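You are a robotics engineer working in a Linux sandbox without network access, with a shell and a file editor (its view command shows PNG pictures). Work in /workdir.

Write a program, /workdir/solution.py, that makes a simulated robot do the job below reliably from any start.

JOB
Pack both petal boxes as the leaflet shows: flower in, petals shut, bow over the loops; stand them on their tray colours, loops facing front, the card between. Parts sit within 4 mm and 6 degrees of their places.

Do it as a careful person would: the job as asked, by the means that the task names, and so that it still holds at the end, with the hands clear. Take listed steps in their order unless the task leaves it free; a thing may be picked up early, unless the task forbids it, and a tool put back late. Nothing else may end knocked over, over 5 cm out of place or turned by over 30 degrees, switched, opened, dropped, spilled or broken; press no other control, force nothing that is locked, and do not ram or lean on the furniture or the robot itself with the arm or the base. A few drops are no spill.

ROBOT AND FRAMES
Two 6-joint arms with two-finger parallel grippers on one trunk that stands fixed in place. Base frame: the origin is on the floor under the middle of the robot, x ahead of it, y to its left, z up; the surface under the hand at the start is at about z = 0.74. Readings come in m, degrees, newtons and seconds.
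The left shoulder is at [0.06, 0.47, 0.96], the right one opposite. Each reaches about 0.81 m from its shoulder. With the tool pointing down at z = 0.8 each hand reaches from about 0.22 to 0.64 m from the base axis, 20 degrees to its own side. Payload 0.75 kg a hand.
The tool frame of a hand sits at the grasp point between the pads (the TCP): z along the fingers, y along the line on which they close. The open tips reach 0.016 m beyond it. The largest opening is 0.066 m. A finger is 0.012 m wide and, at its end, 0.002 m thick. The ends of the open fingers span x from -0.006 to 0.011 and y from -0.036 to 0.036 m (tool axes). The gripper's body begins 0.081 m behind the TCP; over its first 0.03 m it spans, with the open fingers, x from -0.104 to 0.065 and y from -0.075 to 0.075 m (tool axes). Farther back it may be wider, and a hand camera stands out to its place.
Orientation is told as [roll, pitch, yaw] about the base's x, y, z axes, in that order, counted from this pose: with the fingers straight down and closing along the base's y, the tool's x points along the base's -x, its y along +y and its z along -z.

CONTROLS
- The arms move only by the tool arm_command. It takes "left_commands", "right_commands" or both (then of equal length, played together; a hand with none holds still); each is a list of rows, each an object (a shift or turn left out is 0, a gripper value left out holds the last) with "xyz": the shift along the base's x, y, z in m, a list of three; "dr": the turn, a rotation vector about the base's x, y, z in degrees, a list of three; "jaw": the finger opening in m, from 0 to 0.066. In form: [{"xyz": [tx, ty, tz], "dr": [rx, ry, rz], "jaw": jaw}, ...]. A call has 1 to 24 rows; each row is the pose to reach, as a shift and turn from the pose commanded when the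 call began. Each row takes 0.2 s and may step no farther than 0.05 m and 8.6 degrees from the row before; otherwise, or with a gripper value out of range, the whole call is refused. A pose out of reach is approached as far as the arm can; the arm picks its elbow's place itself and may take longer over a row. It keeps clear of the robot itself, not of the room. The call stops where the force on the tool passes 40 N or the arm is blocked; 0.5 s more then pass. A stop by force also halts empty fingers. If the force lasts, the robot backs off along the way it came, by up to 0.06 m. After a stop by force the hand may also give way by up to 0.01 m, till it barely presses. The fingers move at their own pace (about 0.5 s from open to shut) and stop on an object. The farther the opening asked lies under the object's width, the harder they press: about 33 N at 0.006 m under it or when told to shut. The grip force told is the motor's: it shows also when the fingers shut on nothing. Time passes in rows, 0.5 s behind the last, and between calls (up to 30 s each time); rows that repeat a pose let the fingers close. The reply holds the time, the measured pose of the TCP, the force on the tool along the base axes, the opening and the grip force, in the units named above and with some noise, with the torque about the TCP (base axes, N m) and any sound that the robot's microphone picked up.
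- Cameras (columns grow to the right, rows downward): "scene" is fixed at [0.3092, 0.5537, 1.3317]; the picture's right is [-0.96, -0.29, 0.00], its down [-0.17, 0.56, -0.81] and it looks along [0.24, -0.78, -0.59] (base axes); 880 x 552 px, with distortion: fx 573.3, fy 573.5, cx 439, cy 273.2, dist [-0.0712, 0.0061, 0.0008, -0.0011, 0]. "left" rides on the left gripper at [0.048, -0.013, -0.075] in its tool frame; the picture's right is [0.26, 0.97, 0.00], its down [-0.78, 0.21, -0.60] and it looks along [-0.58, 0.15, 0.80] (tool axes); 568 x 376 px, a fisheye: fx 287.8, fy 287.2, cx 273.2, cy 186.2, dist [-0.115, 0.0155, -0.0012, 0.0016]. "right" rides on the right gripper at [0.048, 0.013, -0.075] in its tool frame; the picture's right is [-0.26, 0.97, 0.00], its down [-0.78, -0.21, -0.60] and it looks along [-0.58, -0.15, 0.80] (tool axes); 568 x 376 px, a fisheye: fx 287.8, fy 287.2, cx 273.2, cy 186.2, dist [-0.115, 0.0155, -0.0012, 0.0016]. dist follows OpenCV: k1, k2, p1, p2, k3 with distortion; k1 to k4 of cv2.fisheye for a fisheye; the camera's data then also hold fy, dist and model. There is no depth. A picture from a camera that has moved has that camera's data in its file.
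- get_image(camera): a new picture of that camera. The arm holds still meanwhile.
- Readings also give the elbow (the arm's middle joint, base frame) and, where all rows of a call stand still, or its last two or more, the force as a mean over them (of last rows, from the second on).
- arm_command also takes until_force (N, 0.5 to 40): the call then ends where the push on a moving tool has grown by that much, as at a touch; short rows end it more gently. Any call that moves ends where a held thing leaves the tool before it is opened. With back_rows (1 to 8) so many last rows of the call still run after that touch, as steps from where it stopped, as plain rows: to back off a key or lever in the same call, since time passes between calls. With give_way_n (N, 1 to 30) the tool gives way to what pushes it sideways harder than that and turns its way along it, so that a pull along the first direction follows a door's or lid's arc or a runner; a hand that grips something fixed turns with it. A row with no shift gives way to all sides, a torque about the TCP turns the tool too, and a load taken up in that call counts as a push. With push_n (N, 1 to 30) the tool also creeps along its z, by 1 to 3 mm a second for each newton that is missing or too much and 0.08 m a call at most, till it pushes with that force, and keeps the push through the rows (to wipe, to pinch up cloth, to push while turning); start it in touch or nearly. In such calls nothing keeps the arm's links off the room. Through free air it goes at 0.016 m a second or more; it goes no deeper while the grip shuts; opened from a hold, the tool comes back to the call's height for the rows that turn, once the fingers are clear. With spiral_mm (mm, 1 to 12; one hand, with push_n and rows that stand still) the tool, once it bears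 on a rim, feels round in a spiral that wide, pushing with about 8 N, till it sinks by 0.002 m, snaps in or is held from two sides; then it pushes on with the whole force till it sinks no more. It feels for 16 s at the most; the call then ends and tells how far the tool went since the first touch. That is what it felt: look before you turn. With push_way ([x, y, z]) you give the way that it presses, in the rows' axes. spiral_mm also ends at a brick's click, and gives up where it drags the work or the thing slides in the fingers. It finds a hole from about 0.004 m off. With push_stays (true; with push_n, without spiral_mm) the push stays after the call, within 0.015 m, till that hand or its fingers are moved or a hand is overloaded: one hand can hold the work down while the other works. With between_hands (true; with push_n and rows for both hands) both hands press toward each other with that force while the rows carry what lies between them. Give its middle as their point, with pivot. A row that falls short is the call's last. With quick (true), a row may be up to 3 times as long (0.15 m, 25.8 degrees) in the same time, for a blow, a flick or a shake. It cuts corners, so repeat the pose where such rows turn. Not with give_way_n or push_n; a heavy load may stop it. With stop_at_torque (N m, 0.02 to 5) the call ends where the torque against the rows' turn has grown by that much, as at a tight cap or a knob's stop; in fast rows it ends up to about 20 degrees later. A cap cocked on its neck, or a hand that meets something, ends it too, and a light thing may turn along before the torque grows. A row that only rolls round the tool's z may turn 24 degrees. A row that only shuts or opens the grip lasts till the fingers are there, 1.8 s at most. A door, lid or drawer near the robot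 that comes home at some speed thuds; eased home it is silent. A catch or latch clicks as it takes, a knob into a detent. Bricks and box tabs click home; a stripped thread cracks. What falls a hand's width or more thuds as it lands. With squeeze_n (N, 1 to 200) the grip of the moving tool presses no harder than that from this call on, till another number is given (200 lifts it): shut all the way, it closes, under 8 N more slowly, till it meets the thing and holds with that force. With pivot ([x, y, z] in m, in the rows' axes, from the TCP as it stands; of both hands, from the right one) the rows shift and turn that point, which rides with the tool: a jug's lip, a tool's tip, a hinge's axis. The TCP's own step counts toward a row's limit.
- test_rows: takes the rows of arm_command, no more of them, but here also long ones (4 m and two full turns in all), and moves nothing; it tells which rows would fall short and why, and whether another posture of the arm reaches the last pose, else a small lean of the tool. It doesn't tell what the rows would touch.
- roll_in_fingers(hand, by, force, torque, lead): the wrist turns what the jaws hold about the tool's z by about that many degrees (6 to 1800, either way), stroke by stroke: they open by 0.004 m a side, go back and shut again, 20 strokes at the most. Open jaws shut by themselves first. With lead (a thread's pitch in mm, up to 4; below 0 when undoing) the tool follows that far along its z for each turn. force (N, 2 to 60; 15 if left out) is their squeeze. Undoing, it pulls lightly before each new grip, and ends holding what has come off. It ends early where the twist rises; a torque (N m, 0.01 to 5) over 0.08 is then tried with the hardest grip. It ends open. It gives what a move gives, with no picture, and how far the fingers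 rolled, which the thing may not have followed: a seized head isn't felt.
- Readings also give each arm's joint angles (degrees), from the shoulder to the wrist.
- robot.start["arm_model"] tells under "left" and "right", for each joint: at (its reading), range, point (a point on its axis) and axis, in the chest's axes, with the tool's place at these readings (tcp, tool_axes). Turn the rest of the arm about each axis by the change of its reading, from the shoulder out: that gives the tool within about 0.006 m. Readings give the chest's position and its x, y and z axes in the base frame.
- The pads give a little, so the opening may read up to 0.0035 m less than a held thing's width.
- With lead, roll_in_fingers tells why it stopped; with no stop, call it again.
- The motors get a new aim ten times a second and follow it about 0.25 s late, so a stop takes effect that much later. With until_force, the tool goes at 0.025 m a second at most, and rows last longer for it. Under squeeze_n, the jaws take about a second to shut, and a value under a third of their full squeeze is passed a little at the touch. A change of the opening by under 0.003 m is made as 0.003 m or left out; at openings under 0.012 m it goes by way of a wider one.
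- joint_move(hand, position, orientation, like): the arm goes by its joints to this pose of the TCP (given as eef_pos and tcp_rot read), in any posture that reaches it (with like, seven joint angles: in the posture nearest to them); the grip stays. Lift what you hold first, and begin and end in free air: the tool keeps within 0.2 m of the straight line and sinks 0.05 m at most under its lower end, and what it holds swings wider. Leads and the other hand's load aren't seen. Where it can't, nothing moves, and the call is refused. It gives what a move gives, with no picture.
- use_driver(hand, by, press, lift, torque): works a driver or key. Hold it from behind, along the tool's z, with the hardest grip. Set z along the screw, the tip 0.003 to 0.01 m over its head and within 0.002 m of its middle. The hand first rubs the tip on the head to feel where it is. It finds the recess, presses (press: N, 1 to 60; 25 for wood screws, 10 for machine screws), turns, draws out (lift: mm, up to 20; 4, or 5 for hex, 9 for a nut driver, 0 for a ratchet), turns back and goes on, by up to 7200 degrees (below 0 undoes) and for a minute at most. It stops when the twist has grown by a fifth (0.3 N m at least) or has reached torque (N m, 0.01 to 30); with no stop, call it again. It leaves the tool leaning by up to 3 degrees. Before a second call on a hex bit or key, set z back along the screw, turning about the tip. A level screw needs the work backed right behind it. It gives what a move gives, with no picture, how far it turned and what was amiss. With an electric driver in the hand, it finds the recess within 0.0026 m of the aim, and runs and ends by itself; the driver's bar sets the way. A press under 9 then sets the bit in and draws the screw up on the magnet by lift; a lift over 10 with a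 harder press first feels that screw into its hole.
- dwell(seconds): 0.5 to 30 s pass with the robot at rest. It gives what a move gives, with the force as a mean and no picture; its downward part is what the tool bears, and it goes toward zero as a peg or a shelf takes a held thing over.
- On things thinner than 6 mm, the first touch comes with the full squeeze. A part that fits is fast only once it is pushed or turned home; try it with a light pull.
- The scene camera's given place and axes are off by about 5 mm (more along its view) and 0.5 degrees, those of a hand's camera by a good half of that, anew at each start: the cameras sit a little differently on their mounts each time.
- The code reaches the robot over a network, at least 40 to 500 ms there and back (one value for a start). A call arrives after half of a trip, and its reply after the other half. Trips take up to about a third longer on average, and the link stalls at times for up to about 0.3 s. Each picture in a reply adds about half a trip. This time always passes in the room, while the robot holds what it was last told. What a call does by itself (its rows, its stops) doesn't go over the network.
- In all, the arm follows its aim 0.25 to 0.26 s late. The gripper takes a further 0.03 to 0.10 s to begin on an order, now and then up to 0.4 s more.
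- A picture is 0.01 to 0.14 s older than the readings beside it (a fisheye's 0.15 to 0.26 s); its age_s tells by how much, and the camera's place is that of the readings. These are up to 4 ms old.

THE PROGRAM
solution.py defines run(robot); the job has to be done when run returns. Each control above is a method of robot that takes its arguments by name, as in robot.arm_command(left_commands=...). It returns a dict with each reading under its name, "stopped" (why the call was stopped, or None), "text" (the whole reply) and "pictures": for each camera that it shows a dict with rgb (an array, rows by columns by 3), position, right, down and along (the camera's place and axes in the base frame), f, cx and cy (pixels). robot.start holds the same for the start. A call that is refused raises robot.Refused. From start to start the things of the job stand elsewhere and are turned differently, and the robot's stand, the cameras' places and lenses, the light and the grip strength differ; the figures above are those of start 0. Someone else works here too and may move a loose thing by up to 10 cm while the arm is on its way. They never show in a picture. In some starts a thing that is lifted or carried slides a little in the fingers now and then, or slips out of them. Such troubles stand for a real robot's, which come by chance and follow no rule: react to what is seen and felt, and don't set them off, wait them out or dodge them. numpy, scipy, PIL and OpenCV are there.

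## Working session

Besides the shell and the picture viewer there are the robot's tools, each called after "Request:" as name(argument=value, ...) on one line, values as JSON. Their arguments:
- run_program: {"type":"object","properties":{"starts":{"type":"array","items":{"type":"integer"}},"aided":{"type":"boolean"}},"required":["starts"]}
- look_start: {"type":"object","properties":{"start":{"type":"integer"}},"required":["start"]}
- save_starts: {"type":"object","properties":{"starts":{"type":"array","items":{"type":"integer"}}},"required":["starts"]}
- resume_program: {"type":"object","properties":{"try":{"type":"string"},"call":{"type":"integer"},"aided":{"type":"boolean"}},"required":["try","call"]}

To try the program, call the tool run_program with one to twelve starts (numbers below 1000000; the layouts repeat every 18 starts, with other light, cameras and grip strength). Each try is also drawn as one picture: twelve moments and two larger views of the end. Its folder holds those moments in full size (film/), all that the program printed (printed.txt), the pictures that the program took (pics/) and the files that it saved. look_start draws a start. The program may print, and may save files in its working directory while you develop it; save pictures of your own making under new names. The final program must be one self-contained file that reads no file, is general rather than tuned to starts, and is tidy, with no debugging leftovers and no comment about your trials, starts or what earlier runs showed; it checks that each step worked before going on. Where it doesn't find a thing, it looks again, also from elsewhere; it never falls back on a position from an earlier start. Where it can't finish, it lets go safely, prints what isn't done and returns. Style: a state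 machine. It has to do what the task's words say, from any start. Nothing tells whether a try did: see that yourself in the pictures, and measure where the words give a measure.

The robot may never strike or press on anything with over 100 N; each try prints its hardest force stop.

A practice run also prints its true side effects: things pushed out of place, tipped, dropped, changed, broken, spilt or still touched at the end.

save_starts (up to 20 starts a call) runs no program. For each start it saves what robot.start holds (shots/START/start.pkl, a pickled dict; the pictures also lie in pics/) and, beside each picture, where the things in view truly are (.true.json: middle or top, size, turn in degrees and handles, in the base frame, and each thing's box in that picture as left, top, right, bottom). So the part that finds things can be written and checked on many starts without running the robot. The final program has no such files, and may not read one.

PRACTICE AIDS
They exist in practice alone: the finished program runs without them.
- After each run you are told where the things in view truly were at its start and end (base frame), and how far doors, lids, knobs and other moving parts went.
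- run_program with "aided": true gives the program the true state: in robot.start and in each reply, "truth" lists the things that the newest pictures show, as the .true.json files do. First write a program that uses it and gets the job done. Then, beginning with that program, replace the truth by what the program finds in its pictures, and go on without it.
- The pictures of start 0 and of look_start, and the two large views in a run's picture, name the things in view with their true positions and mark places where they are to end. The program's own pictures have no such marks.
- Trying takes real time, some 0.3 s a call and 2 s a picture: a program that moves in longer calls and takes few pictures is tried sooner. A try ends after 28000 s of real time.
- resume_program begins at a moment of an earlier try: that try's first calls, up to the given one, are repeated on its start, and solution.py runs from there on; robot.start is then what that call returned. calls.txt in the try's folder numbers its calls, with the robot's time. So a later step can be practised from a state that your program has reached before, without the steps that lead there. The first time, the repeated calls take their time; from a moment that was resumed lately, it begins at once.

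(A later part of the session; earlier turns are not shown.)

```bash
cd /workdir && cat src/b_vision.py | tail -n +420
```

```text
    def loosen(self, name, spread):
        i = self.at[name][:len(spread)]
        self.P[i, i] += np.square(spread)

    def spread(self, name):
        return np.sqrt(np.diag(self.P)[self.at[name]])

    def new_posture(self, hand):
        self.put(hand + " bend", np.zeros(6), self.BEND)

    def offset(self, hand, x=None):
        x = self.x if x is None else x
        return x[self.at[hand]] + x[self.at[hand + " bend"]]

    def camera(self, view, x=None):
        if view is not self.view:
            self.put("wobble", np.zeros(6), self.WOBBLE)
            self.view = view
        x = self.x if x is None else x
        if view.camera == "scene":
            error = x[self.at["scene"]]
            return view.told[0] + error[:3], turn(error[3:]) @ view.told[1]
        p, R = forward(view.camera, view.q + self.offset(view.camera, x))
        wobble = x[self.at["wobble"]]
        p, R = p + wobble[:3], turn(wobble[3:]) @ R
        at, axes = mounted(view.camera, x[self.at[view.camera + " mount"]])
        return p + R @ at, R @ axes

    def fit(self, view, name, start, reaches):
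        """Fit a thing to a view, beginning at the values start.

        Gives the state and covariance that follow, the share of the outline that fits, the share of it that
        is in sight, and the surprise (a chi-square) at the change.
        """
        self.camera(view)
        hand = view.camera
        lens = np.concatenate([self.at[key] for key in ([hand] if hand == "scene" else
                                                        ["wobble", hand, hand + " bend", hand + " mount"])])
        own = self.at[name]
        index = np.concatenate([lens, own])
        scale = np.sqrt(np.diag(self.P))[index]
        prior = np.linalg.inv(self.P[np.ix_(index, index)] / np.outer(scale, scale) + 1e-9 * np.eye(len(index)))
        kind = kind_of(name)
        hidden = (view.dark & ~view.grooves() if kind == "tray" else view.dark) | solid(view.mask(*IN_FRONT.get(kind, ())), 4)
        lowest = TABLE + TRAY_TOP + 0.002 if kind == "box" and 0.003 < start[2] - TABLE < 0.014 else 0
        x = self.x.copy()
        x[own] = start
        for reach in reaches:
            pose = self.camera(view, x)
            shapes = looks_of(name, x[own], pose[0])
            pairs = {colour: view.match(shape, pose, view.mask(colour, *FRINGE.get(colour, ())), reach, hidden, lowest)
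                     for colour, shape in shapes.items() if colour != "slot" or sees_slot(x[own], pose[0])}
            edges, normals = (np.vstack([pair[k] for pair in pairs.values()]) for k in (1, 2))

            def misses(shapes, pose):
                points = np.vstack([shapes[colour][1][pair[0]] for colour, pair in pairs.items()])
                return ((view.lens.project(points, pose) - edges) * normals).sum(1)
            r, J = misses(shapes, pose), np.zeros((len(edges), len(index)))
            for column, i in enumerate(index):
                nudged = x.copy()
                nudged[i] += 1e-3 * scale[column]
                J[:, column] = ((misses(shapes, self.camera(view, nudged)) if column < len(lens) else
                                 misses(looks_of(name, nudged[own], pose[0]), pose)) - r) / 1e-3
            now, step, soft = (x - self.x)[index] / scale, np.zeros(len(index)), max(0.6, reach / 6)
            for _ in range(5):
                w = 1 / (9 * (soft ** 2 + (r + J @ step) ** 2))
                information = (J.T * w) @ J + prior
                step = -np.linalg.solve(information, (J.T * w) @ r + prior @ now)
            x[index] += step * scale
        change = (x - self.x)[index] / scale
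        gain = (self.P[:, index] / scale) @ prior
        P = self.P - gain @ (np.linalg.inv(prior) - np.linalg.inv(information)) @ gain.T
        pixel = np.linalg.norm(pose[0] - x[own][:3] - UP * 0.03) / view.lens.f[0]
        close = np.abs(r) < (max(2.5, 0.0015 / pixel) if kind in ("flower", "bow") else max(1.5, 0.0007 / pixel))
        return Fit(self.x + gain @ change, (P + P.T) / 2, close.sum() / max(sum(pair[3] for pair in pairs.values()), 12),
                   max(pair[3] / max(pair[4], 1) for pair in pairs.values()), float(change @ prior @ change))


BOWS = ("first bow", "second bow")
THINGS = ("green box", "pink box", "tray", *BOWS, "rose", "peony", "card")


def lying(name):
    """The values of a thing as it is laid out, and how far they may differ where only a search has placed it."""
    more = {"box": [FLAT] * 4, "card": [0.012]}.get(kind_of(name), [])
    return (np.r_[0, 0, TABLE + 0.008 * (name == "card"), 0, 0, 0, more],
            np.r_[0.03, 0.03, 0.0003, 0.1 if name in FLOWERS else 10, 0.2, 0.2, [1.5 if value > 1 else 0.0003 for value in more]])


class Eyes:
    """Takes pictures and keeps the world's picture of the things and the arms up to date."""

    def __init__(self, robot, arms):
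        self.robot, self.arms, self.world = robot, arms, World()
        self.lenses, self.wood = {}, {}
        self.sightings = dict.fromkeys(THINGS, 0)       # 0: the thing's place is not known
        self.loose = set(THINGS)                        # the things that lie on the table by themselves
        for name in THINGS:
            self.world.put(name, *lying(name))

    def view(self, camera, picture=None):
        picture = picture or self.robot.get_image(camera=camera)["pictures"][camera]
        if camera not in self.lenses:
            self.lenses[camera] = Lens(picture)
        view = View(camera, picture, self.lenses[camera], self.arms.arm.get(camera), self.wood.get(camera))
        self.wood[camera] = view.wood
        return view

    def find_mount(self, view):
        mount, support = find_mount(view)
        if support >= 35:
            self.world.put(view.camera + " mount", mount, [0.0005] * 3 + [0.15] * 3)
        return support >= 35

    def new_posture(self, hand):
        self.world.new_posture(hand)
        self.arms[hand].offset = self.world.offset(hand)

    def accept(self, name, fit):
        self.world.x, self.world.P = fit.x, fit.P
        self.sightings[name] += 1
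        for hand in SIDE:
            self.arms[hand].offset = self.world.offset(hand)
        return True

    def follow(self, view, name, fitting=0.6):
        """Refine the place of a thing that is about where it is thought to be; gives whether it shows there."""
        world = self.world
        world.loosen(name, [0.0004, 0.0004, 0.0001, 3 if kind_of(name) == "bow" else 0.2] + [0, 0] + [0.5] * 4 * (kind_of(name) == "box"))
        fit = world.fit(view, name, world[name], self.reaches(view, name))
        return fit.fitting > fitting and fit.in_sight > 0.25 and fit.surprise < 60 and self.accept(name, fit)

    def reaches(self, view, name):
        """How many pixels away to seek a thing's edges, round by round."""
        first = np.clip(0.011 * view.lens.f[0] / np.linalg.norm(view.told[0] - self.world[name][:3]), 10, 26)
        return [int(reach) for reach in np.geomspace(first, 3, 4 + int(first > 14))] + [3]

    def attempt(self, view, name, values, spread, reaches):
        """Fit a thing that is taken to be about here, whatever was known of it."""
        world = self.world
        world.camera(view)
        before = world.x.copy(), world.P.copy()
        world.put(name, values, spread)
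        fit = world.fit(view, name, values, reaches)
        world.x, world.P = before
        return fit

    def candidates(self, view, name, values):
        """Where a search puts a thing; it does not stray far, and one bow is not taken for the other."""
        world, known, pose = self.world, self.sightings[name], self.world.camera(view)
        twins = [world[other] for other in BOWS if name in BOWS and other != name and self.sightings[other]]

        def apart(a, b):
            a, b = a[:3] - pose[0], b[:3] - pose[0]
            return np.linalg.norm(a - b * a[2] / b[2])
        for start in search(view, pose, name, values)[:4]:
            away = apart(start, world[name]) if known else 0.04
            if (away < 0.15 and all(apart(start, twin) > min(away, 0.04) for twin in twins)
                    and (name in self.loose or abs(start[3] - values[3]) < 35)):
                yield start

    def sight(self, view, name):
        """Look for a thing, also away from its known place; gives whether it shows."""
        world, loose = self.world, name in self.loose
        if self.sightings[name] and self.follow(view, name, 0.75 if loose else 0.6):
            return True
        values, spread = lying(name)
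        values[3] = world[name][3]
        if not loose:
            values, spread = world[name], np.r_[spread[:2], world.spread(name)[2], spread[3], world.spread(name)[4:]]
        fits = []
        for start in list(self.candidates(view, name, values)):
            fit = world.fit(view, name, start, (5, 4, 3, 3)) if self.sightings[name] else None
            if fit is None or fit.surprise > 40:
                fit = self.attempt(view, name, start, spread, (5, 4, 3, 3) if loose else self.reaches(view, name))
            fits.append(fit)
        fits = [fit for fit in fits if fit.fitting > 0.6 and fit.in_sight > 0.45]
        return bool(fits) and self.accept(name, max(fits, key=lambda fit: fit.fitting))
```

```bash
cd /workdir && cat src/c_moves.py
```

```text
# ---------------------------------------------------------------- where a hand can be

def at_tip(tip, R):
    """The tool pose that has the fingers' ends at this point."""
    return np.asarray(tip, float) - R @ TIP, R


def tip_of(pose):
    return pose[0] + pose[1] @ TIP


def drawn_back(pose, by):
    return pose[0] - pose[1][:, 2] * by, pose[1]


def raised(pose, by):
    return pose[0] + UP * by, pose[1]


def no_lower(pose, height):
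    return raised(pose, max(0.0, height - tip_of(pose)[2]))


def carried(pose, start, end):
    """Where a pose goes that rides on a frame which moves from start to end."""
    spin = end[1] @ start[1].T
    return end[0] + spin @ (pose[0] - start[0]), spin @ pose[1]


HAND_CORNERS = np.array([[x, y * side, z] for x, y, z in ((0.03, 0.075, -0.065), (-0.03, 0.075, -0.065), (0.03, 0.075, -0.11),
                                                          (-0.03, 0.075, -0.11), (0.068, 0.03, -0.07), (0.068, 0.03, -0.11),
                                                          (-0.112, 0.021, -0.1)) for side in (-1, 1)])
STAND_FRONT, STAND_TOP = 0.179, 0.864       # the robot's own stand, with a margin


def strain(hand, pose):
    """How awkward a pose is for an arm; infinite where the arm cannot take it."""
    found = postures(hand, *pose)
    wrist, corners = pose[0] - HAND * pose[1][:, 2], pose[0] + HAND_CORNERS @ pose[1].T
    if (not found or not within_limits(found[0]) or abs(found[0][5]) > 162 or found[0][4] < 15 or wrist[0] < 0.19
            or np.any((corners[:, 0] < STAND_FRONT) & (corners[:, 2] < STAND_TOP))):
        return np.inf
    stretch = np.linalg.norm(wrist - shoulder(hand))
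    return (max(0, stretch - 0.52) / 0.04) ** 2 + (max(0, 0.25 - wrist[0]) / 0.05) ** 2 + (found[0][5] / 160) ** 4


def gap(pose, jaw, points):
    """About how far the hand stays from the points."""
    x, y, z = ((points - pose[0]) @ pose[1]).T
    y, back = np.abs(y) - jaw / 2, TIP[2] - z
    fingers = np.max([-0.0013 - 0.33 * back - x, x - 0.0088 - 0.21 * back, -y, y - 0.002 - 0.39 * back, -back], 0)
    body = np.max([np.abs(x) - 0.027, y - 0.045, 0.071 - back], 0)
    cameras = np.max([x - 0.068, -0.113 - x, y + jaw / 2 - 0.03, np.where(x > 0, 0.085, 0.11) - back], 0)
    return min(fingers.min(), body.min(), cameras.min())


def crowding(pose, jaw, points):
    room = gap(pose, jaw, points)
    return np.inf if room < 0.002 else (max(0, 0.012 - room) / 0.004) ** 2


def from_line(points, a, b):
    """The level distances of points from the line between a and b."""
    way = (b - a)[:2]
    t = np.clip((points[:, :2] - a[:2]) @ way / (way @ way + 1e-9), 0, 1)
    return np.linalg.norm(points[:, :2] - a[:2] - t[:, None] * way, axis=1)


# ---------------------------------------------------------------- how things are gripped

Grip = namedtuple("Grip", "jaw squeeze widths release radius hang")
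GRIPS = {"box": Grip(0.02, 10, (-1, 0.004), 0.02, 0.1, 0.035),
         "flower": Grip(0.056, 6, (0.028, 0.041), 0.047, 0.02, 0),
         "bow": Grip(0.06, 8, (0.02, 0.056), 0.058, 0.03, 0),
         "card": Grip(0.024, 10, (-1, 0.005), 0.016, 0.036, 0.002),
         "tray": Grip(0.042, 10, (0.046, 0.067), 0.042, 0.14, 0)}
Transfer = namedtuple("Transfer", "cost hand pick goal")


def leaning(point, low, axes, leans):
    """Grips about a point, leaning round the line on which the fingers close, with the tips down to low."""
    for R in (axes, axes @ Rz(180)):
        for lean in leans:
            tool = R @ Ry(lean)
            depth = (point[2] - low - 0.005 * abs(np.sin(np.radians(lean)))) / -tool[2, 2]
            yield (lean / 22) ** 2, at_tip(point + tool[:, 2] * depth, tool)


def grips(name, values):
    """The poses in which a thing can be taken, each with a cost."""
    kind, (p, R) = kind_of(name), frame(values)
    if kind == "box":
        for k in (1, 3):
            origin, axes = petal_frame(k, values[6 + k])
            tip = p + R @ (origin + axes @ [0.0095, 0, 0.044])
            for roll in (90, -90):
                for lean in (0, 12, -12):
                    yield (lean / 10) ** 2, at_tip(tip, R @ pointing(90 * k + 180, 15, roll) @ Ry(lean))
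    elif kind == "flower":
        waist, low = (0.015, 0.007) if name == "rose" else (0.008, 0.003)
        for toward in range(0, 180, 30):
            yield from leaning(p + UP * waist, p[2] + low, pointing(toward, 0), (0, 15, -15, 30, -30))
    elif kind == "bow":
        for across, extra in ((0, 0), (90, 8)):
            for cost, pose in leaning(p + UP * 0.006, p[2] + 0.003, R @ Rz(across) @ DOWN, (0, 12, -12, 24, -24, 36, -36)):
                yield cost + extra, pose
    elif kind == "card":
        for tilt in (0, 4, -4, 8, -8):
            for cost, pose in leaning(p + UP * 0.044, p[2] + 0.034, R @ turn([tilt, 0, 0]) @ DOWN, (0, 10, -10, 20, -20, 30, -30)):
                yield cost + (tilt / 4) ** 2, pose
    else:
        for x in POCKET_AT.values():
            for diagonal in (45, -45):
                yield from leaning(p + R @ [x, 0, 0.013], p[2] + 0.008, R @ pointing(diagonal, 0), range(-40, 41, 10))


# The leaflet leans away at the back of the table.
LEAFLET = np.array([[0.63 + 0.55 * z, y, TABLE + z] for z in np.arange(0.02, 0.27, 0.03) for y in np.arange(-0.24, 0.3, 0.03)])


class Hands:
    """Moves the hands round what stands on the table, and takes things from place to place."""

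    def __init__(self, robot):
        self.arms = Arms(robot)
        self.eyes = Eyes(robot, self.arms)
        self.world = self.eyes.world
        self.holder = None          # the frame of the card's holder
        self.holding = None         # the hand, the thing in it, and the thing's frame in the tool's
        self.packed = set()         # things that have become part of a box

    def points(self, name, values=None):
        """Points on a thing."""
        values = self.world[name] if values is None else values
        if name == "tray":
            return placed(TRAY, *frame(values))[1]
        return np.vstack([shape[1] for shape in looks_of(name, values, UP).values()])

    def obstacles(self, *but):
        known = [self.points(name) for name in THINGS if self.eyes.sightings[name] and name not in (*but, *self.packed)]
        return np.vstack(known + [LEAFLET] + ([placed(HOLDER, *self.holder)[1]] if self.holder else []))

    def go(self, hand, *waypoints, step=0.02, **options):
        stop = self.arms.play({hand: self.arms.plan(hand, waypoints, step)}, **options)
        if stop:
            raise Trouble(f"the {hand} hand was stopped: {stop}")

    def hover(self, hand, pose):
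        """Stop exactly at a pose in free air."""
        self.go(hand, pose, pose)
        self.arms.settle({hand: pose})

    def rest_pose(self, hand):
        return at_tip([0.27, -0.45 * SIDE[hand], TABLE + 0.2], pointing(0, 0))

    def park(self, hand):
        if np.linalg.norm(self.arms[hand].pose[0] - self.rest_pose(hand)[0]) > 0.03:
            self.travel(hand, self.rest_pose(hand), alone=False)

    def travel(self, hand, goal, jaw=OPEN, alone=True):
        """Take an empty hand to a pose, over whatever stands between."""
        if alone:
            self.park(OTHER[hand])
        start, points = self.arms[hand].pose, self.obstacles()
        far = np.linalg.norm(start[0] - goal[0]) > 0.06 or np.linalg.norm(turn_of(goal[1] @ start[1].T)) > 25
        if not far:
            return self.go(hand, (*goal, jaw))
        self.eyes.new_posture(hand)
        near = (from_line(points, start[0], goal[0]) < 0.11) & (points[:, 2] < TABLE + 0.11) & (points[:, 0] < 0.63)
        height = max(points[near, 2], default=TABLE) + 0.04
        start = self.arms[hand].pose
        out = drawn_back(start, min(0.05, max(0, height - tip_of(start)[2])))
        ends = [postures(hand, *no_lower(pose, height)) for pose in (out, goal)]
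        if not all(ends):
            raise Trouble(f"the {hand} arm cannot rise over the things")
        a, b = ends[0][0], ends[1][0]
        fine = [no_lower(forward(hand, a + (b - a) * t), height) for t in np.linspace(0, 1, 41)]
        effort = np.cumsum([max(np.linalg.norm(p[0] - q[0]) / 0.038, np.linalg.norm(turn_of(p[1] @ q[1].T)) / 6.8)
                            for p, q in zip(fine, fine[1:])])
        shares = np.interp(np.linspace(0, effort[-1], int(effort[-1]) + 2), np.r_[0, effort], np.linspace(0, 1, 41))
        across = [(*no_lower(forward(hand, a + (b - a) * t), height), jaw) for t in shares]
        self.go(hand, out, across[0][:2], *across, across[-1], (*goal, jaw), step=0.042)

    def look(self, hand, *names):
        """Take a picture with a hand's camera; gives those of the things that show."""
        view = self.eyes.view(hand)
        return [name for name in names if self.eyes.sight(view, name)]

    def route(self, hand, name, start, end):
        """Waypoints that carry a thing level and low from one tool pose to above another, or None."""
        grip, points = GRIPS[kind_of(name)], self.obstacles(name)
        away = from_line(points, tip_of(start), tip_of(end))
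        if kind_of(name) == "box":
            away = away - 0.05
        under = max(points[(away < grip.radius + 0.012) & (points[:, 0] < 0.63), 2], default=TABLE)
        beside = max(points[(away < 0.12) & (points[:, 0] < 0.63), 2], default=TABLE)
        above = {"box": 0.04, "card": 0.036}.get(kind_of(name), 0.007) + grip.hang
        height = max(under + above + 0.014, beside - 0.045, tip_of(start)[2] + 0.02 + grip.hang, tip_of(end)[2] + 0.025 + grip.hang)
        start, end = no_lower(start, height), no_lower(end, height)
        spin = heading((end[1] @ start[1].T)[:, 0])
        rest = turn_of(end[1] @ (Rz(spin) @ start[1]).T)
        for way in (spin, spin - 360 * np.sign(spin)):
            count = int(max(np.linalg.norm(end[0] - start[0]) / 0.026, abs(way) / 6.5)) + 1
            poses = [at_tip(tip_of(start) + (tip_of(end) - tip_of(start)) * t, turn(rest * t) @ Rz(way * t) @ start[1])
                     for t in np.linspace(0, 1, count + 1)]
            if all(strain(hand, pose) < np.inf for pose in poses) and self.arms[hand].joint_path(poses, postures(hand, *start)[0]):
                return poses
        return None

    def plan(self, name, goals, *hosts):
        """The easiest way to take a thing to one of the goals (cost, frame), or None; hosts are to receive it."""
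        values, points = self.world[name], self.obstacles(name, *hosts)
        kind, now = kind_of(name), frame(values)
        jaw, goals = GRIPS[kind].jaw, sorted(goals, key=lambda goal: goal[0])
        picks = []
        for cost, pose in grips(name, values):
            costs = {hand: cost + strain(hand, pose) + 0.2 * strain(hand, drawn_back(pose, 0.08)) for hand in SIDE}
            if min(costs.values()) < np.inf:
                near = crowding(pose, jaw, points)
                picks += [(cost + near, hand, pose) for hand, cost in costs.items()]
        best = Transfer(1e3, None, None, None)
        for cost, hand, pose in sorted(picks, key=lambda pick: pick[0]):
            for extra, goal in goals:
                if cost + extra >= best.cost:
                    break
                place = carried(pose, now, goal)
                total = cost + extra + strain(hand, place) + np.linalg.norm(turn_of(goal[1] @ now[1].T)) / 200
                if total < best.cost:
                    total += crowding(place, GRIPS[kind].release, points)
                if total < best.cost and (kind == "tray" or self.route(hand, name, pose, place)):
                    best = Transfer(total, hand, pose, goal)
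        return best if best.hand else None

    def reach_for(self, name, goals, *hosts):
        """Bring a hand before a thing and look at it there, until it is where the grip was planned for."""
        for _ in range(4):
            transfer = self.plan(name, goals, *hosts)
            if transfer is None:
                raise Trouble(f"no grip takes the {name} where it is to go")
            before = frame(self.world[name])
            self.travel(transfer.hand, drawn_back(transfer.pick, 0.09 if kind_of(name) in ("box", "tray") else 0.07))
            if not self.look(transfer.hand, name):
                self.eyes.sightings[name] = 0
                raise Trouble(f"the {name} is not where it was")
            now = frame(self.world[name])
            if np.linalg.norm(now[0] - before[0]) < 0.012 and np.linalg.norm(turn_of(now[1] @ before[1].T)) < 7:
                return transfer._replace(pick=carried(transfer.pick, before, now))
        raise Trouble(f"the {name} does not stay in place")

    def close_on(self, name, transfer):
        hand, grip = transfer.hand, GRIPS[kind_of(name)]
        before = (*drawn_back(transfer.pick, 0.028), grip.jaw)
        self.go(hand, before, before, before, squeeze_n=grip.squeeze)
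        self.go(hand, transfer.pick, step=0.008)
        width = self.arms.jaw(hand, OPEN if name == "tray" else 0, squeeze_n=grip.squeeze)
        self.hold(hand, name)
        if not grip.widths[0] < width < grip.widths[1]:
            raise Trouble(f"the grip on the {name} is {width * 1000:.0f} mm wide")

    def hold(self, hand, name):
        """Note how a thing sits between the fingers, which have drawn it to their middle."""
        p, R = carried(frame(self.world[name]), self.arms[hand].pose, (np.zeros(3), np.eye(3)))
        self.holding = hand, name, (p, R)

    def held_frame(self):
        hand, _, inside = self.holding
        return carried(inside, (np.zeros(3), np.eye(3)), self.arms[hand].pose)

    def pose_for(self, goal):
        """The tool pose that puts the held thing into this frame."""
        return carried((np.zeros(3), np.eye(3)), self.holding[2], goal)

    def expect(self, name, where, spread, more=None):
        """Believe a thing to be in this frame, give or take the spread of its six values and of its petals."""
        values, (p, R) = self.world[name], where
        yaw = heading(R[:, 0])
        lean = turn_of(R @ Rz(-yaw))
        more = values[6:] if more is None else more
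        self.world.put(name, np.r_[p, yaw, lean[:2], more], np.r_[spread[:6], [spread[6] if kind_of(name) == "box" else 0.0005] * len(more)])

    def check_held(self, *others):
        """Note how the thing sits in the fingers, and look at others; gives those of them that show."""
        hand, name, _ = self.holding
        kind, view = kind_of(name), self.eyes.view(hand)
        seen = [other for other in others if self.eyes.sight(view, other)]
        self.expect(name, self.held_frame(), [0.003] * 3 + [0.1 if kind == "flower" else 3] * 3 + [2], [0.0] if kind == "card" else None)
        fit = self.world.fit(view, name, self.world[name], (24, 16, 10, 6, 4, 3))
        if fit.fitting < 0.5 or fit.in_sight < 0.2:
            raise Trouble(f"the {name} does not show in the fingers")
        camera, (at, axes) = self.world.camera(view, fit.x), mounted(hand, self.world[hand + " mount"])
        self.holding = hand, name, carried(frame(fit.x[self.world.at[name]]), camera, (at, axes))
        return seen

    def carry(self, goal):
        """Lift the held thing and bring it over its goal."""
        hand, name, _ = self.holding
        route = self.route(hand, name, self.arms[hand].pose, self.pose_for(goal))
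        if route is None:
            raise Trouble(f"the {name} cannot be carried to its goal")
        self.eyes.loose.discard(name)
        self.go(hand, route[0], step=0.012)
        self.eyes.new_posture(hand)
        self.go(hand, *route, step=0.035)

    def let_go(self, spread):
        """Open the fingers, draw the hand back and expect the thing where it was let go."""
        hand, name, _ = self.holding
        kind, where = kind_of(name), self.held_frame()
        self.arms.jaw(hand, GRIPS[kind].release)
        self.holding = None
        pose = self.arms[hand].pose
        self.go(hand, drawn_back(pose, 0.03), step=0.01)
        self.go(hand, (*drawn_back(pose, 0.09 if kind in ("box", "tray") else 0.07), OPEN), squeeze_n=200)
        self.expect(name, where, spread)
```

```bash
cd /workdir && cat src/d_job.py
```

```text
# ---------------------------------------------------------------- the job

FLOWER_OF = {"green": "rose", "pink": "peony"}
BENCH = np.array([0.33, 0.0, TABLE])     # here both hands can point straight down into the tray
RESTING = 0.016                          # height of an open box's floor as it rests on a pocket's rim
ABOVE, PINCH, BOW_SEAT = 0.105, 0.022, 0.058     # heights over a box's floor: fingers to look and to pinch, the bow
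CAGE = 0.036                             # the fingers' opening round a corner of the tray


def from_rectangle(points, where, half):
    """The level distances of points from a rectangle in a frame."""
    return np.linalg.norm(np.maximum(np.abs((points - where[0]) @ where[1])[:, :2] - half, 0), axis=1)


def side_profile(angle):
    """Distances from the box's middle, and heights, along a side petal."""
    origin, axes = petal_frame(0, angle)
    return (origin + SIDE_EDGE @ axes.T).T[::2]


def petal_tips(box):
    return [side_profile(angle)[0, -1] for angle in box[[7, 9]]]


def pocket_under(box):
    """The middle of the floor of the pocket against whose walls a box's petals lean."""
    out = (POCKET_RIM - POCKET_FLOOR) * np.sin(np.radians(box[6:]))
    return np.r_[box[:2], TABLE + POCKET_FLOOR] + Rz(box[3]) @ np.r_[out[:2] - out[2:], 0] / 2


def nearest(goals, to):
    return min(goals, key=lambda goal: np.abs(goal[1][1] - to[1]).sum())[1]


class Packer(Hands):
    """The steps of the job; each checks its own outcome and raises Trouble where it is amiss."""

    def __init__(self, robot):
        super().__init__(robot)
        self.robot = robot
        self.tray_home = None
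        self.tray_fetched = False
        self.bows = {}

    # ------------------------------------------------------------ looking

    def missing(self, names=THINGS):
        return [name for name in names if self.eyes.sightings[name] < 2]

    def take_in(self, view):
        for name in THINGS:
            if name in self.eyes.loose:
                self.eyes.sight(view, name)
        if self.eyes.sightings["card"] and "card" in self.eyes.loose:
            card = self.world["card"]
            self.holder = np.r_[card[:2], TABLE], Rz(card[3])

    def wake(self):
        start = self.robot.start["pictures"]
        for hand in SIDE:
            self.eyes.find_mount(self.eyes.view(hand, start[hand]))
        self.take_in(self.eyes.view("scene", start["scene"]))
        for hand in SIDE:
            self.arms.jump(hand, postures(hand, *raised(self.rest_pose(hand), 0.025))[0])

    def survey(self):
        self.take_in(self.eyes.view("scene"))
        for hand, side in SIDE.items():
            for x, y, yaw, tilt in ((0.26, 0.12, 15, 0), (0.38, 0.15, 60, 15), (0.5, 0.28, -15, 0), (0.52, 0.36, 105, 0)):
                self.travel(hand, at_tip([x, -y * side, TABLE + 0.26], pointing(yaw * side, tilt)))
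                self.take_in(self.eyes.view(hand))
        if self.missing(("green box", "pink box", "tray", "card")):
            raise Trouble("not found: " + ", ".join(self.missing()))

    # ------------------------------------------------------------ making room

    def bench(self):
        """The tray's frame while it is worked on."""
        return BENCH, Rz(90 * np.sign(wrap(self.world["tray"][3])))

    def lane(self, start, end):
        """Frames along which the tray slides clear of the card's holder."""
        holder = placed(HOLDER, *self.holder)[1]
        lanes = []
        for corner in ((start[0] + end[0]) / 2, np.r_[start[0][0], end[0][1:]], np.r_[end[0][0], start[0][1:]]):
            middle = corner, turn(turn_of(end[1] @ start[1].T) / 2) @ start[1]
            frames = [start] + between(start, middle, 0.012, 2) + between(middle, end, 0.012, 2)
            lanes.append((min(0.015, *(from_rectangle(holder, where, (0.1325, 0.041)).min() for where in frames)), frames))
        return max(lanes, key=lambda lane: lane[0])[1]

    def room_left(self, points):
        """How far points stay from the places that the tray and the open boxes on it need."""
        lane = [] if self.tray_fetched else self.lane(frame(self.world["tray"]), self.bench())[::2]
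        return np.min([from_rectangle(points, self.bench(), half) for half in ((0.19, 0.04), (0.14, 0.075))]
                      + [from_rectangle(points, where, (0.1325, 0.041)) for where in lane], 0)

    def pocket(self, colour, z=0.0):
        p, R = frame(self.world["tray"])
        return p + R @ [POCKET_AT[colour], 0, z]

    def side_of(self, colour):
        """1 where this colour's pocket lies to the left on the bench, -1 to the right."""
        return np.sign(self.bench()[1][1, 0] * POCKET_AT[colour])

    def bow_of(self, colour):
        spare = [name for name in BOWS if name not in self.bows.values()]
        return self.bows.get(colour) or max(spare, key=lambda name: self.world[name][1] * self.side_of(colour))

    def free_spots(self, name, toward, in_lane=False):
        """Goals on the table for a thing, the cheaper the nearer to a point."""
        kind, now = kind_of(name), self.world[name]
        others = cKDTree(self.obstacles(name)[:, :2])
        own = self.points(name, lying(name)[0])[::7]
        middles = np.array([[x, y, TABLE] for x in np.arange(0.25, 0.56, 0.025) for y in np.arange(-0.425, 0.43, 0.025)])
        away = np.linalg.norm(middles[:, :2] - toward, axis=1)
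        goals = []
        for yaw in range(0, 180, 45 if kind == "box" else 180):
            outlines = (middles[:, None] + own @ Rz(yaw).T) * [1, 1, 0]
            apart = others.query(outlines[..., :2])[0].min(1)
            free = (apart > 0.018) & (np.abs(outlines[..., 1]).max(1) < 0.465) & (outlines[..., 0].min(1) > STAND_FRONT + 0.008)
            if in_lane:
                free &= away < np.linalg.norm(now[:2] - toward) - 0.05
            else:
                free &= self.room_left(outlines.reshape(-1, 3)).reshape(len(middles), -1).min(1) > 0.024
            costs = 12 * away + 60 * np.maximum(0, 0.045 - apart)
            turns = (yaw, yaw + 180) if kind == "box" else now[3] + np.arange(0, 360, 45)
            goals += [(cost, (middle, Rz(a))) for cost, middle in zip(costs[free], middles[free]) for a in turns]
        return goals

    def set_aside(self, name, goals):
        transfer = self.reach_for(name, goals)
        self.close_on(name, transfer)
        self.carry(transfer.goal)
        self.go(transfer.hand, raised(self.pose_for(transfer.goal), 0.001), step=0.01)
        self.let_go([0.005, 0.005, 0.0003, 4, 0.2, 0.2, 4])
        self.lay_flat(name)
        if not self.look(transfer.hand, name):
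            self.eyes.sightings[name] = 0
            raise Trouble(f"the {name} is not where it was put")

    def lay_flat(self, name):
        """Believe a thing to lie on the table, about where it is thought to be."""
        values, spread = lying(name)
        values[[0, 1, 3]], spread[:2] = self.world[name][[0, 1, 3]], 0.006
        self.world.put(name, values, spread * np.r_[1, 1, 1, 0.5, 1, 1, [2] * (len(values) - 6)])
        self.eyes.loose.add(name)

    def ways_to_clear(self, blocking, bays):
        """Moves that make way, as (thing, goals, the most it may cost), the most useful first."""
        boxes = [name for name in blocking if kind_of(name) == "box"]
        small = [name for name in bays if kind_of(name) != "box" and self.eyes.sightings[name]]
        for name in boxes:
            yield name, self.free_spots(name, bays[name]), 6
        for box in boxes:
            for name in small:
                if np.linalg.norm(self.world[name][:2] - bays[box]) < 0.11:
                    yield name, [goal for goal in self.free_spots(name, bays[box] * 1.3)
                                 if np.linalg.norm(goal[1][0][:2] - bays[box]) > 0.135], 12
            yield box, self.free_spots(box, bays[box], in_lane=True), 12
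        for name in blocking:
            yield name, self.free_spots(name, bays[name]), np.inf

    def bay(self, colour):
        """About where things wait for the arm that packs this box."""
        return np.array([0.3, 0.3 * self.side_of(colour)])

    def clear(self):
        """Move the things that lie in the tray's way."""
        for _ in range(14):
            bays = {name: self.bay(colour) for colour, flower in FLOWER_OF.items()
                    for name in (colour + " box", flower, self.bow_of(colour)) if name in self.eyes.loose}
            blocking = [name for name in THINGS if name in bays and self.eyes.sightings[name]
                        and self.room_left(self.points(name)).min() < 0.012]
            if not blocking:
                break
            for name, goals, limit in self.ways_to_clear(blocking, bays):
                transfer = self.plan(name, goals)
                if transfer and transfer.cost < limit:
                    self.set_aside(name, goals)
                    break
            else:
                break
        if blocking:
            raise Trouble("cannot clear away: " + ", ".join(blocking))
        if self.missing():
            raise Trouble("not found: " + ", ".join(self.missing()))

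    def fetch_tray(self):
        """Open the fingers into the corners of a pocket and slide the tray to the bench."""
        transfer = self.reach_for("tray", [(0, self.bench())])
        hand, start = transfer.hand, frame(self.world["tray"])
        self.tray_home = self.tray_home or start
        self.close_on("tray", transfer)
        self.go(hand, *[self.pose_for(where) for where in self.lane(start, transfer.goal)], free=False)
        self.let_go([0.005, 0.005, 0.0003, 3, 0.2, 0.2])
        self.lay_flat("tray")
        if not self.look(hand, "tray"):
            self.eyes.sightings["tray"] = 0
            raise Trouble("the tray is not where it was slid")
        p, R = frame(self.world["tray"])
        if np.linalg.norm(p - BENCH) > 0.02 or abs(turn_of(R @ transfer.goal[1].T)[2]) > 8:
            raise Trouble("the tray did not come along")
        self.tray_fetched = True

    # ------------------------------------------------------------ the flowers

    def within_reach(self, name, goals, colour):
        """Hand a thing over by way of the table where no arm takes it to its goal with ease."""
        transfer = self.plan(name, goals, colour + " box")
        if name in self.eyes.loose and (transfer is None or transfer.cost > 7):
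            self.set_aside(name, self.free_spots(name, self.bay(colour)))

    def set_out(self, colour):
        """Rest the open box on its pocket, with the loops along the tray."""
        name = colour + " box"

        def goals():
            return [(0, (self.pocket(colour, RESTING), Rz(self.world["tray"][3] + a))) for a in (0, 180)]
        self.within_reach(name, goals(), colour)
        for _ in range(4):
            transfer = self.reach_for(name, goals())
            hand = transfer.hand
            self.close_on(name, transfer)
            self.carry(transfer.goal)
            self.check_held("tray")
            place = self.pose_for(nearest(goals(), transfer.goal))
            self.hover(hand, raised(place, 0.03))
            self.go(hand, raised(place, 0.002), step=0.008)
            self.let_go([0.003, 0.003, 0.0007, 3, 2, 2, 9])
            if name not in self.look(hand, name, "tray"):
                raise Trouble(f"the {name} is not on its pocket")
            box = self.world[name]
            if (np.linalg.norm((box[:3] - self.pocket(colour))[:2]) < 0.0035 and np.hypot(*box[4:6]) < 5
                    and abs(wrap(box[3] - self.world["tray"][3], 180)) < 4):
                return
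        raise Trouble(f"the {name} does not sit square on its pocket")

    def flower(self, colour):
        """Stand the flower in the middle of the box."""
        name, box = FLOWER_OF[colour], colour + " box"

        def goals():
            return [(0, (self.world[box][:3] + UP * 0.001, Rz(self.world[name][3] + a))) for a in range(0, 360, 30)]
        self.within_reach(name, goals(), colour)
        for _ in range(4):
            transfer = self.reach_for(name, goals(), box)
            hand = transfer.hand
            self.close_on(name, transfer)
            self.carry(transfer.goal)
            self.check_held(box)
            place = self.pose_for((self.world[box][:3] + UP * 0.001, transfer.goal[1]))
            self.hover(hand, raised(place, 0.01))
            self.go(hand, place, step=0.005)
            self.let_go([0.003, 0.003, 0.001, 0.1, 0.1, 0.1])
            if len(self.look(hand, box, name)) < 2:
                raise Trouble(f"the {name} does not show in its box")
            if np.linalg.norm(self.world[name][:2] - self.world[box][:2]) < 0.0025:
                return self.packed.add(name)
        raise Trouble(f"the {name} does not stand in the middle of its box")

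    # ------------------------------------------------------------ the petals

    def over_box(self, colour, *turns):
        """Bring a hand over a box, ready to close on its side petals and to make one of the turns.

        Gives the hand, its yaw less the box's, and the turn.
        """
        name = colour + " box"
        for _ in range(3):
            box = self.world[name]
            _, hand, yaw, way = min((sum(strain(hand, at_tip(box[:3] + UP * z, pointing(box[3] + yaw + t, 0)))
                                         for z in (PINCH, ABOVE) for t in (0, way)), hand, yaw, way)
                                    for hand in SIDE for yaw in (0, 180) for way in turns or [0])
            self.travel(hand, at_tip(box[:3] + UP * ABOVE, pointing(box[3] + yaw, 0)))
            if not self.look(hand, name):
                raise Trouble(f"the {name} does not show on the tray")
            if np.linalg.norm(self.world[name][:3] - box[:3]) < 0.008:
                return hand, yaw, way
        raise Trouble(f"the {name} does not stay in place")

    def sink(self, colour):
        """Press the box down into its pocket, whose rim raises the petals."""
        name, height = colour + " box", FLOWERS[FLOWER_OF[colour]][0][..., 2].max()
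        hand, yaw, _ = self.over_box(colour)
        for deeper in (0.001, 0.003, 0.005):
            box = self.world[name]
            R, floor = pointing(box[3] + yaw, 3), np.r_[box[:2], TABLE + POCKET_FLOOR]
            self.arms.jaw(hand, 0)
            self.go(hand, at_tip(box[:3] + UP * (height + 0.008), R), step=0.012)
            self.go(hand, *[at_tip(floor + UP * (height - deeper), R)] * 2, step=0.002, free=False)
            self.go(hand, at_tip(floor + UP * ABOVE, R), (*at_tip(floor + UP * ABOVE, R), OPEN), step=0.012)
            self.expect(name, (floor + UP * 0.002, Rz(box[3])), [0.002, 0.002, 0.0015, 2, 1.5, 1.5, 8], [17] * 4)
            if not self.look(hand, name):
                raise Trouble(f"the {name} did not sink into its pocket")
            if sum(petal_tips(self.world[name])) < OPEN - 0.006:
                return
        raise Trouble(f"the {name}'s petals stay too wide for the fingers")

    def square_yaw(self, colour):
        """The yaw nearest to a box's at which it is square with its pocket."""
        yaw = self.world[colour + " box"][3]
        return yaw + wrap(self.world["tray"][3] - yaw, 90)

    def pinch(self, hand, colour, yaw):
        """Slide the fingers down the outside of a box's side petals and press these shut."""
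        name = colour + " box"
        box = self.world[name]
        R, tips, floor = pointing(box[3] + yaw, 0), petal_tips(box), pocket_under(box)
        between_tips = box[:3] + Rz(box[3]) @ [0, (tips[0] - tips[1]) / 2, 0]
        radii, heights = side_profile(9)
        self.go(hand, *[at_tip(between_tips + UP * z, R) for z in (0.066, 0.066, 0.052)], step=0.012)
        if box[[7, 9]].max() > 9:
            self.go(hand, *[(*at_tip(floor + UP * z, R), np.clip(2 * np.interp(z, heights, radii) + 0.003, 0.055, OPEN))
                            for z in np.arange(0.052, PINCH, -0.004)], free=False, squeeze_n=5)
        self.hover(hand, at_tip(floor + UP * PINCH, R))
        width = self.arms.jaw(hand, 0, squeeze_n=6)
        if not 0.049 < width < 0.058:
            raise Trouble(f"the grip on the {name} is {width * 1000:.0f} mm wide")
        floor = floor + R[:, 1] * (R[:, 1] @ (tip_of(self.arms[hand].pose) - floor))
        self.expect(name, (floor, Rz(box[3])), [0.001] * 3 + [1] * 4, [0] * 4)
        self.hold(hand, name)

    def wedge(self, colour, way):
        """Twist the pinched box until its pocket's walls keep the petals shut, let go and look; gives whether they do."""
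        hand, name, _ = self.holding
        square, floor = self.square_yaw(colour), np.r_[self.world[name][:2], TABLE + POCKET_FLOOR]
        poses = [self.pose_for((floor, Rz(square + way * twist))) for twist in (0, -4, -7, -7, 0, 4, 8, 8, 8)]
        self.go(hand, *poses, free=False)
        self.arms.jaw(hand, OPEN, 2)
        self.holding = None
        self.go(hand, raised(self.pose_for_box(poses[-1], floor, -4 * way), ABOVE - PINCH), step=0.015, squeeze_n=200)
        self.expect(name, (floor, Rz(square + 5 * way)), [0.002, 0.002, 0.0004, 2, 0.3, 0.3, 3], [1, 5, 1, 5])
        self.follow_tray(hand, colour)
        return self.is_shut(colour)

    def pose_for_box(self, pose, floor, by):
        return carried(pose, (floor, np.eye(3)), (floor, Rz(by)))

    def is_shut(self, colour):
        box = self.world[colour + " box"]
        return box[[6, 8]].max() < 3 and box[[7, 9]].max() < 6.3

    def follow_tray(self, hand, colour):
        """Look at both boxes after the tray may have moved under this one, and place the tray by them."""
        names = [c + " box" for c in sorted(POCKET_AT, key=lambda c: c != colour)]
        self.world.loosen(names[1], [0.006, 0.003, 0, 2])
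        if names[0] not in self.look(hand, *names):
            raise Trouble(f"the {names[0]} does not show in its pocket")
        green, pink = (pocket_under(self.world[c + " box"]) for c in POCKET_AT)
        self.expect("tray", (np.r_[(green + pink)[:2] / 2, TABLE], Rz(heading(pink - green))), [0.002, 0.002, 0.0003, 1, 0.2, 0.2])

    def shut(self, colour):
        """Press the side petals shut, then the loop petals."""
        for way in (1, -1, 1, -1, 1):
            hand, yaw, _ = self.over_box(colour)
            self.pinch(hand, colour, yaw)
            if self.wedge(colour, way):
                return
        raise Trouble(f"the {colour} box's petals do not stay shut")

    # ------------------------------------------------------------ bows, places and card

    def seat_of_bow(self, colour, yaw=0):
        box = self.world[colour + " box"]
        return box[:3] + UP * BOW_SEAT, Rz(box[3] + yaw)

    def bow(self, colour):
        """Slide a bow down over both loops."""
        name, box = self.bow_of(colour), colour + " box"

        def goals():
            return [(0, self.seat_of_bow(colour, a)) for a in (0, 180)]
        self.within_reach(name, goals(), colour)
        transfer = self.reach_for(name, goals(), box)
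        hand = transfer.hand
        self.close_on(name, transfer)
        self.carry(transfer.goal)
        p, R = self.arms[hand].pose
        self.go(hand, (p - 0.03 * R[:, 0] * [1, 1, 0], R))
        if not self.check_held(box):
            raise Trouble(f"the {box} does not show under its bow")
        place = self.pose_for(nearest(goals(), transfer.goal))
        self.go(hand, raised(place, 0.04))
        self.hover(hand, raised(place, 0.033))
        self.go(hand, *[raised(place, -0.002)] * 2, step=0.004, free=False)
        if self.arms[hand].pose[0][2] > place[0][2] + 0.005:
            self.go(hand, raised(place, 0.04))
            raise Trouble(f"the bow does not slide over the {box}'s loops")
        self.let_go([0.002, 0.002, 0.002, 3, 3, 3])
        if len(self.look(hand, box, name)) < 2 or np.linalg.norm(self.world[name][:3] - self.seat_of_bow(colour)[0]) > 0.004:
            raise Trouble(f"the bow does not sit on the {box}")
        self.packed.add(name)
        self.bows[colour] = name

    def faces_front(self, colour):
        return abs(wrap(self.world[colour + " box"][3] - self.world["tray"][3], 180)) > 45

    def stand(self, colour):
        """Lift the box out of its pocket and stand it there with the loops facing front."""
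        name = colour + " box"
        if not self.faces_front(colour):
            hand, yaw, way = self.over_box(colour, 90, -90)
            self.pinch(hand, colour, yaw)
            floor, square = self.world[name][:3], self.square_yaw(colour)
            self.go(hand, *[self.pose_for((floor + UP * z, Rz(square + t))) for z, t in ((0, 0), (0.021, 0), (0.021, 0), (0.021, way))],
                    step=0.007)
            self.check_held()
            self.hover(hand, self.pose_for((floor + UP * 0.017, Rz(square + way))))
            self.go(hand, *[self.pose_for((floor - UP * 0.001, Rz(square + way)))] * 2, step=0.003, free=False)
            if self.held_frame()[0][2] > floor[2] + 0.004:
                raise Trouble(f"the {name} does not go into its pocket")
            self.expect(name, self.held_frame(), [0.001] * 3 + [1] * 4)
            self.wedge(colour, 1)
        if not self.is_shut(colour):
            self.shut(colour)

    def card(self):
        """Stand the card in the tray's slot, with the same face to the front."""
        def goal():
            tray, yaw = self.world["tray"], self.world["card"][3]
            return tray[:3] + UP * POCKET_FLOOR, Rz(yaw + wrap(tray[3] - yaw, 180))
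        transfer = self.reach_for("card", [(0, goal())])
        hand = transfer.hand
        self.close_on("card", transfer)
        self.carry(transfer.goal)
        p, R = raised(self.pose_for(transfer.goal), 0.035)
        self.go(hand, raised(self.pose_for(transfer.goal), 0.035), (p - R[:, 1] * HAND_CAMERA[hand][0][1], R))
        if not self.check_held("tray"):
            raise Trouble("the slot does not show under the card")
        place = self.pose_for(goal())
        self.go(hand, raised(place, 0.022))
        self.hover(hand, raised(place, 0.016))
        self.go(hand, place, place, step=0.002, free=False)
        if self.arms[hand].pose[0][2] > place[0][2] + 0.005:
            raise Trouble("the card does not go into its slot")
        self.let_go([0.002, 0.002, 0.002, 2, 3, 3])
        self.expect("card", goal(), [0.002, 0.002, 0.002, 2, 3, 3], [TRAY_TOP - POCKET_FLOOR])
        if not self.look(hand, "card") or np.linalg.norm(self.world["card"][:3] - goal()[0]) > 0.004:
            raise Trouble("the card does not stand in its slot")

    # ------------------------------------------------------------ tidying up

    def cage(self, hand, where, tilt):
        """The pose in which a hand's fingers straddle its near corner of the tray."""
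        p, R = where[0], where[1] @ Rz(0 if where[1][1, 0] > 0 else 180)
        inward = R @ [SIDE[hand], -1, 0] / np.sqrt(2)
        tip = p + R @ [-0.1325 * SIDE[hand], 0.041, 0.009] + inward * (CAGE / 2 - 0.007)
        return at_tip(tip, pointing(heading(inward), tilt))

    def cage_path(self, hand, lane):
        """The cost and the poses of the easiest way for a hand to go along with the tray."""
        points = np.vstack([placed(HOLDER, *self.holder)[1], LEAFLET])
        options = []
        for first in (15, 20, 25, 30):
            for last in range(first, 51, 5):
                poses = [self.cage(hand, where, tilt) for where, tilt in zip(lane, np.linspace(first, last, len(lane)))]
                ends = [drawn_back(poses[0], 0.05), drawn_back(poses[-1], 0.05)]
                options.append((max(strain(hand, pose) + crowding(pose, CAGE, points) for pose in poses + ends) + last / 30, poses))
        return min(options, key=lambda option: option[0])

    def way_home(self):
        """The tray's last frame and the poses of both hands for the way there."""
        start, (home, R) = frame(self.world["tray"]), self.tray_home
        options = []
        for short in ((0, 0), (-0.015, 0), (0, 0.015), (-0.015, 0.015), (-0.025, 0), (0, 0.025), (-0.02, 0.02)):
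            lane = self.lane(start, (home + [*short, 0], R))
            paths = {hand: self.cage_path(hand, lane) for hand in SIDE}
            options.append((sum(cost for cost, _ in paths.values()) + 60 * np.hypot(*short), lane[-1],
                            {hand: poses for hand, (_, poses) in paths.items()}))
        cost, end, paths = min(options, key=lambda option: option[0])
        if cost == np.inf:
            raise Trouble("the hands cannot push the tray back")
        return end, paths

    def both(self, paths, **options):
        stop = self.arms.play({hand: self.arms.plan(hand, path, 0.02) for hand, path in paths.items()}, **options)
        if stop:
            raise Trouble(f"the hands were stopped: {stop}")

    def return_tray(self):
        """Push the tray back to where it stood, with the fingers of each hand round one of its near corners."""
        start = frame(self.world["tray"])
        end, paths = self.way_home()
        for hand in sorted(SIDE, key=lambda hand: abs(self.arms[hand].pose[0][1])):
            self.travel(hand, drawn_back(paths[hand][0], 0.05), CAGE, alone=False)
        self.both({hand: [drawn_back(path[0], 0.015), path[0], path[0]] for hand, path in paths.items()})
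        self.both(paths, free=False)
        for name in ("tray", "green box", "pink box", "card"):
            self.expect(name, carried(frame(self.world[name]), start, end), [0.005, 0.005, 0.0005, 2, 0.5, 0.5, 1.5])
        self.both({hand: [drawn_back(path[-1], 0.03), (*drawn_back(path[-1], 0.09), OPEN)] for hand, path in paths.items()})
```

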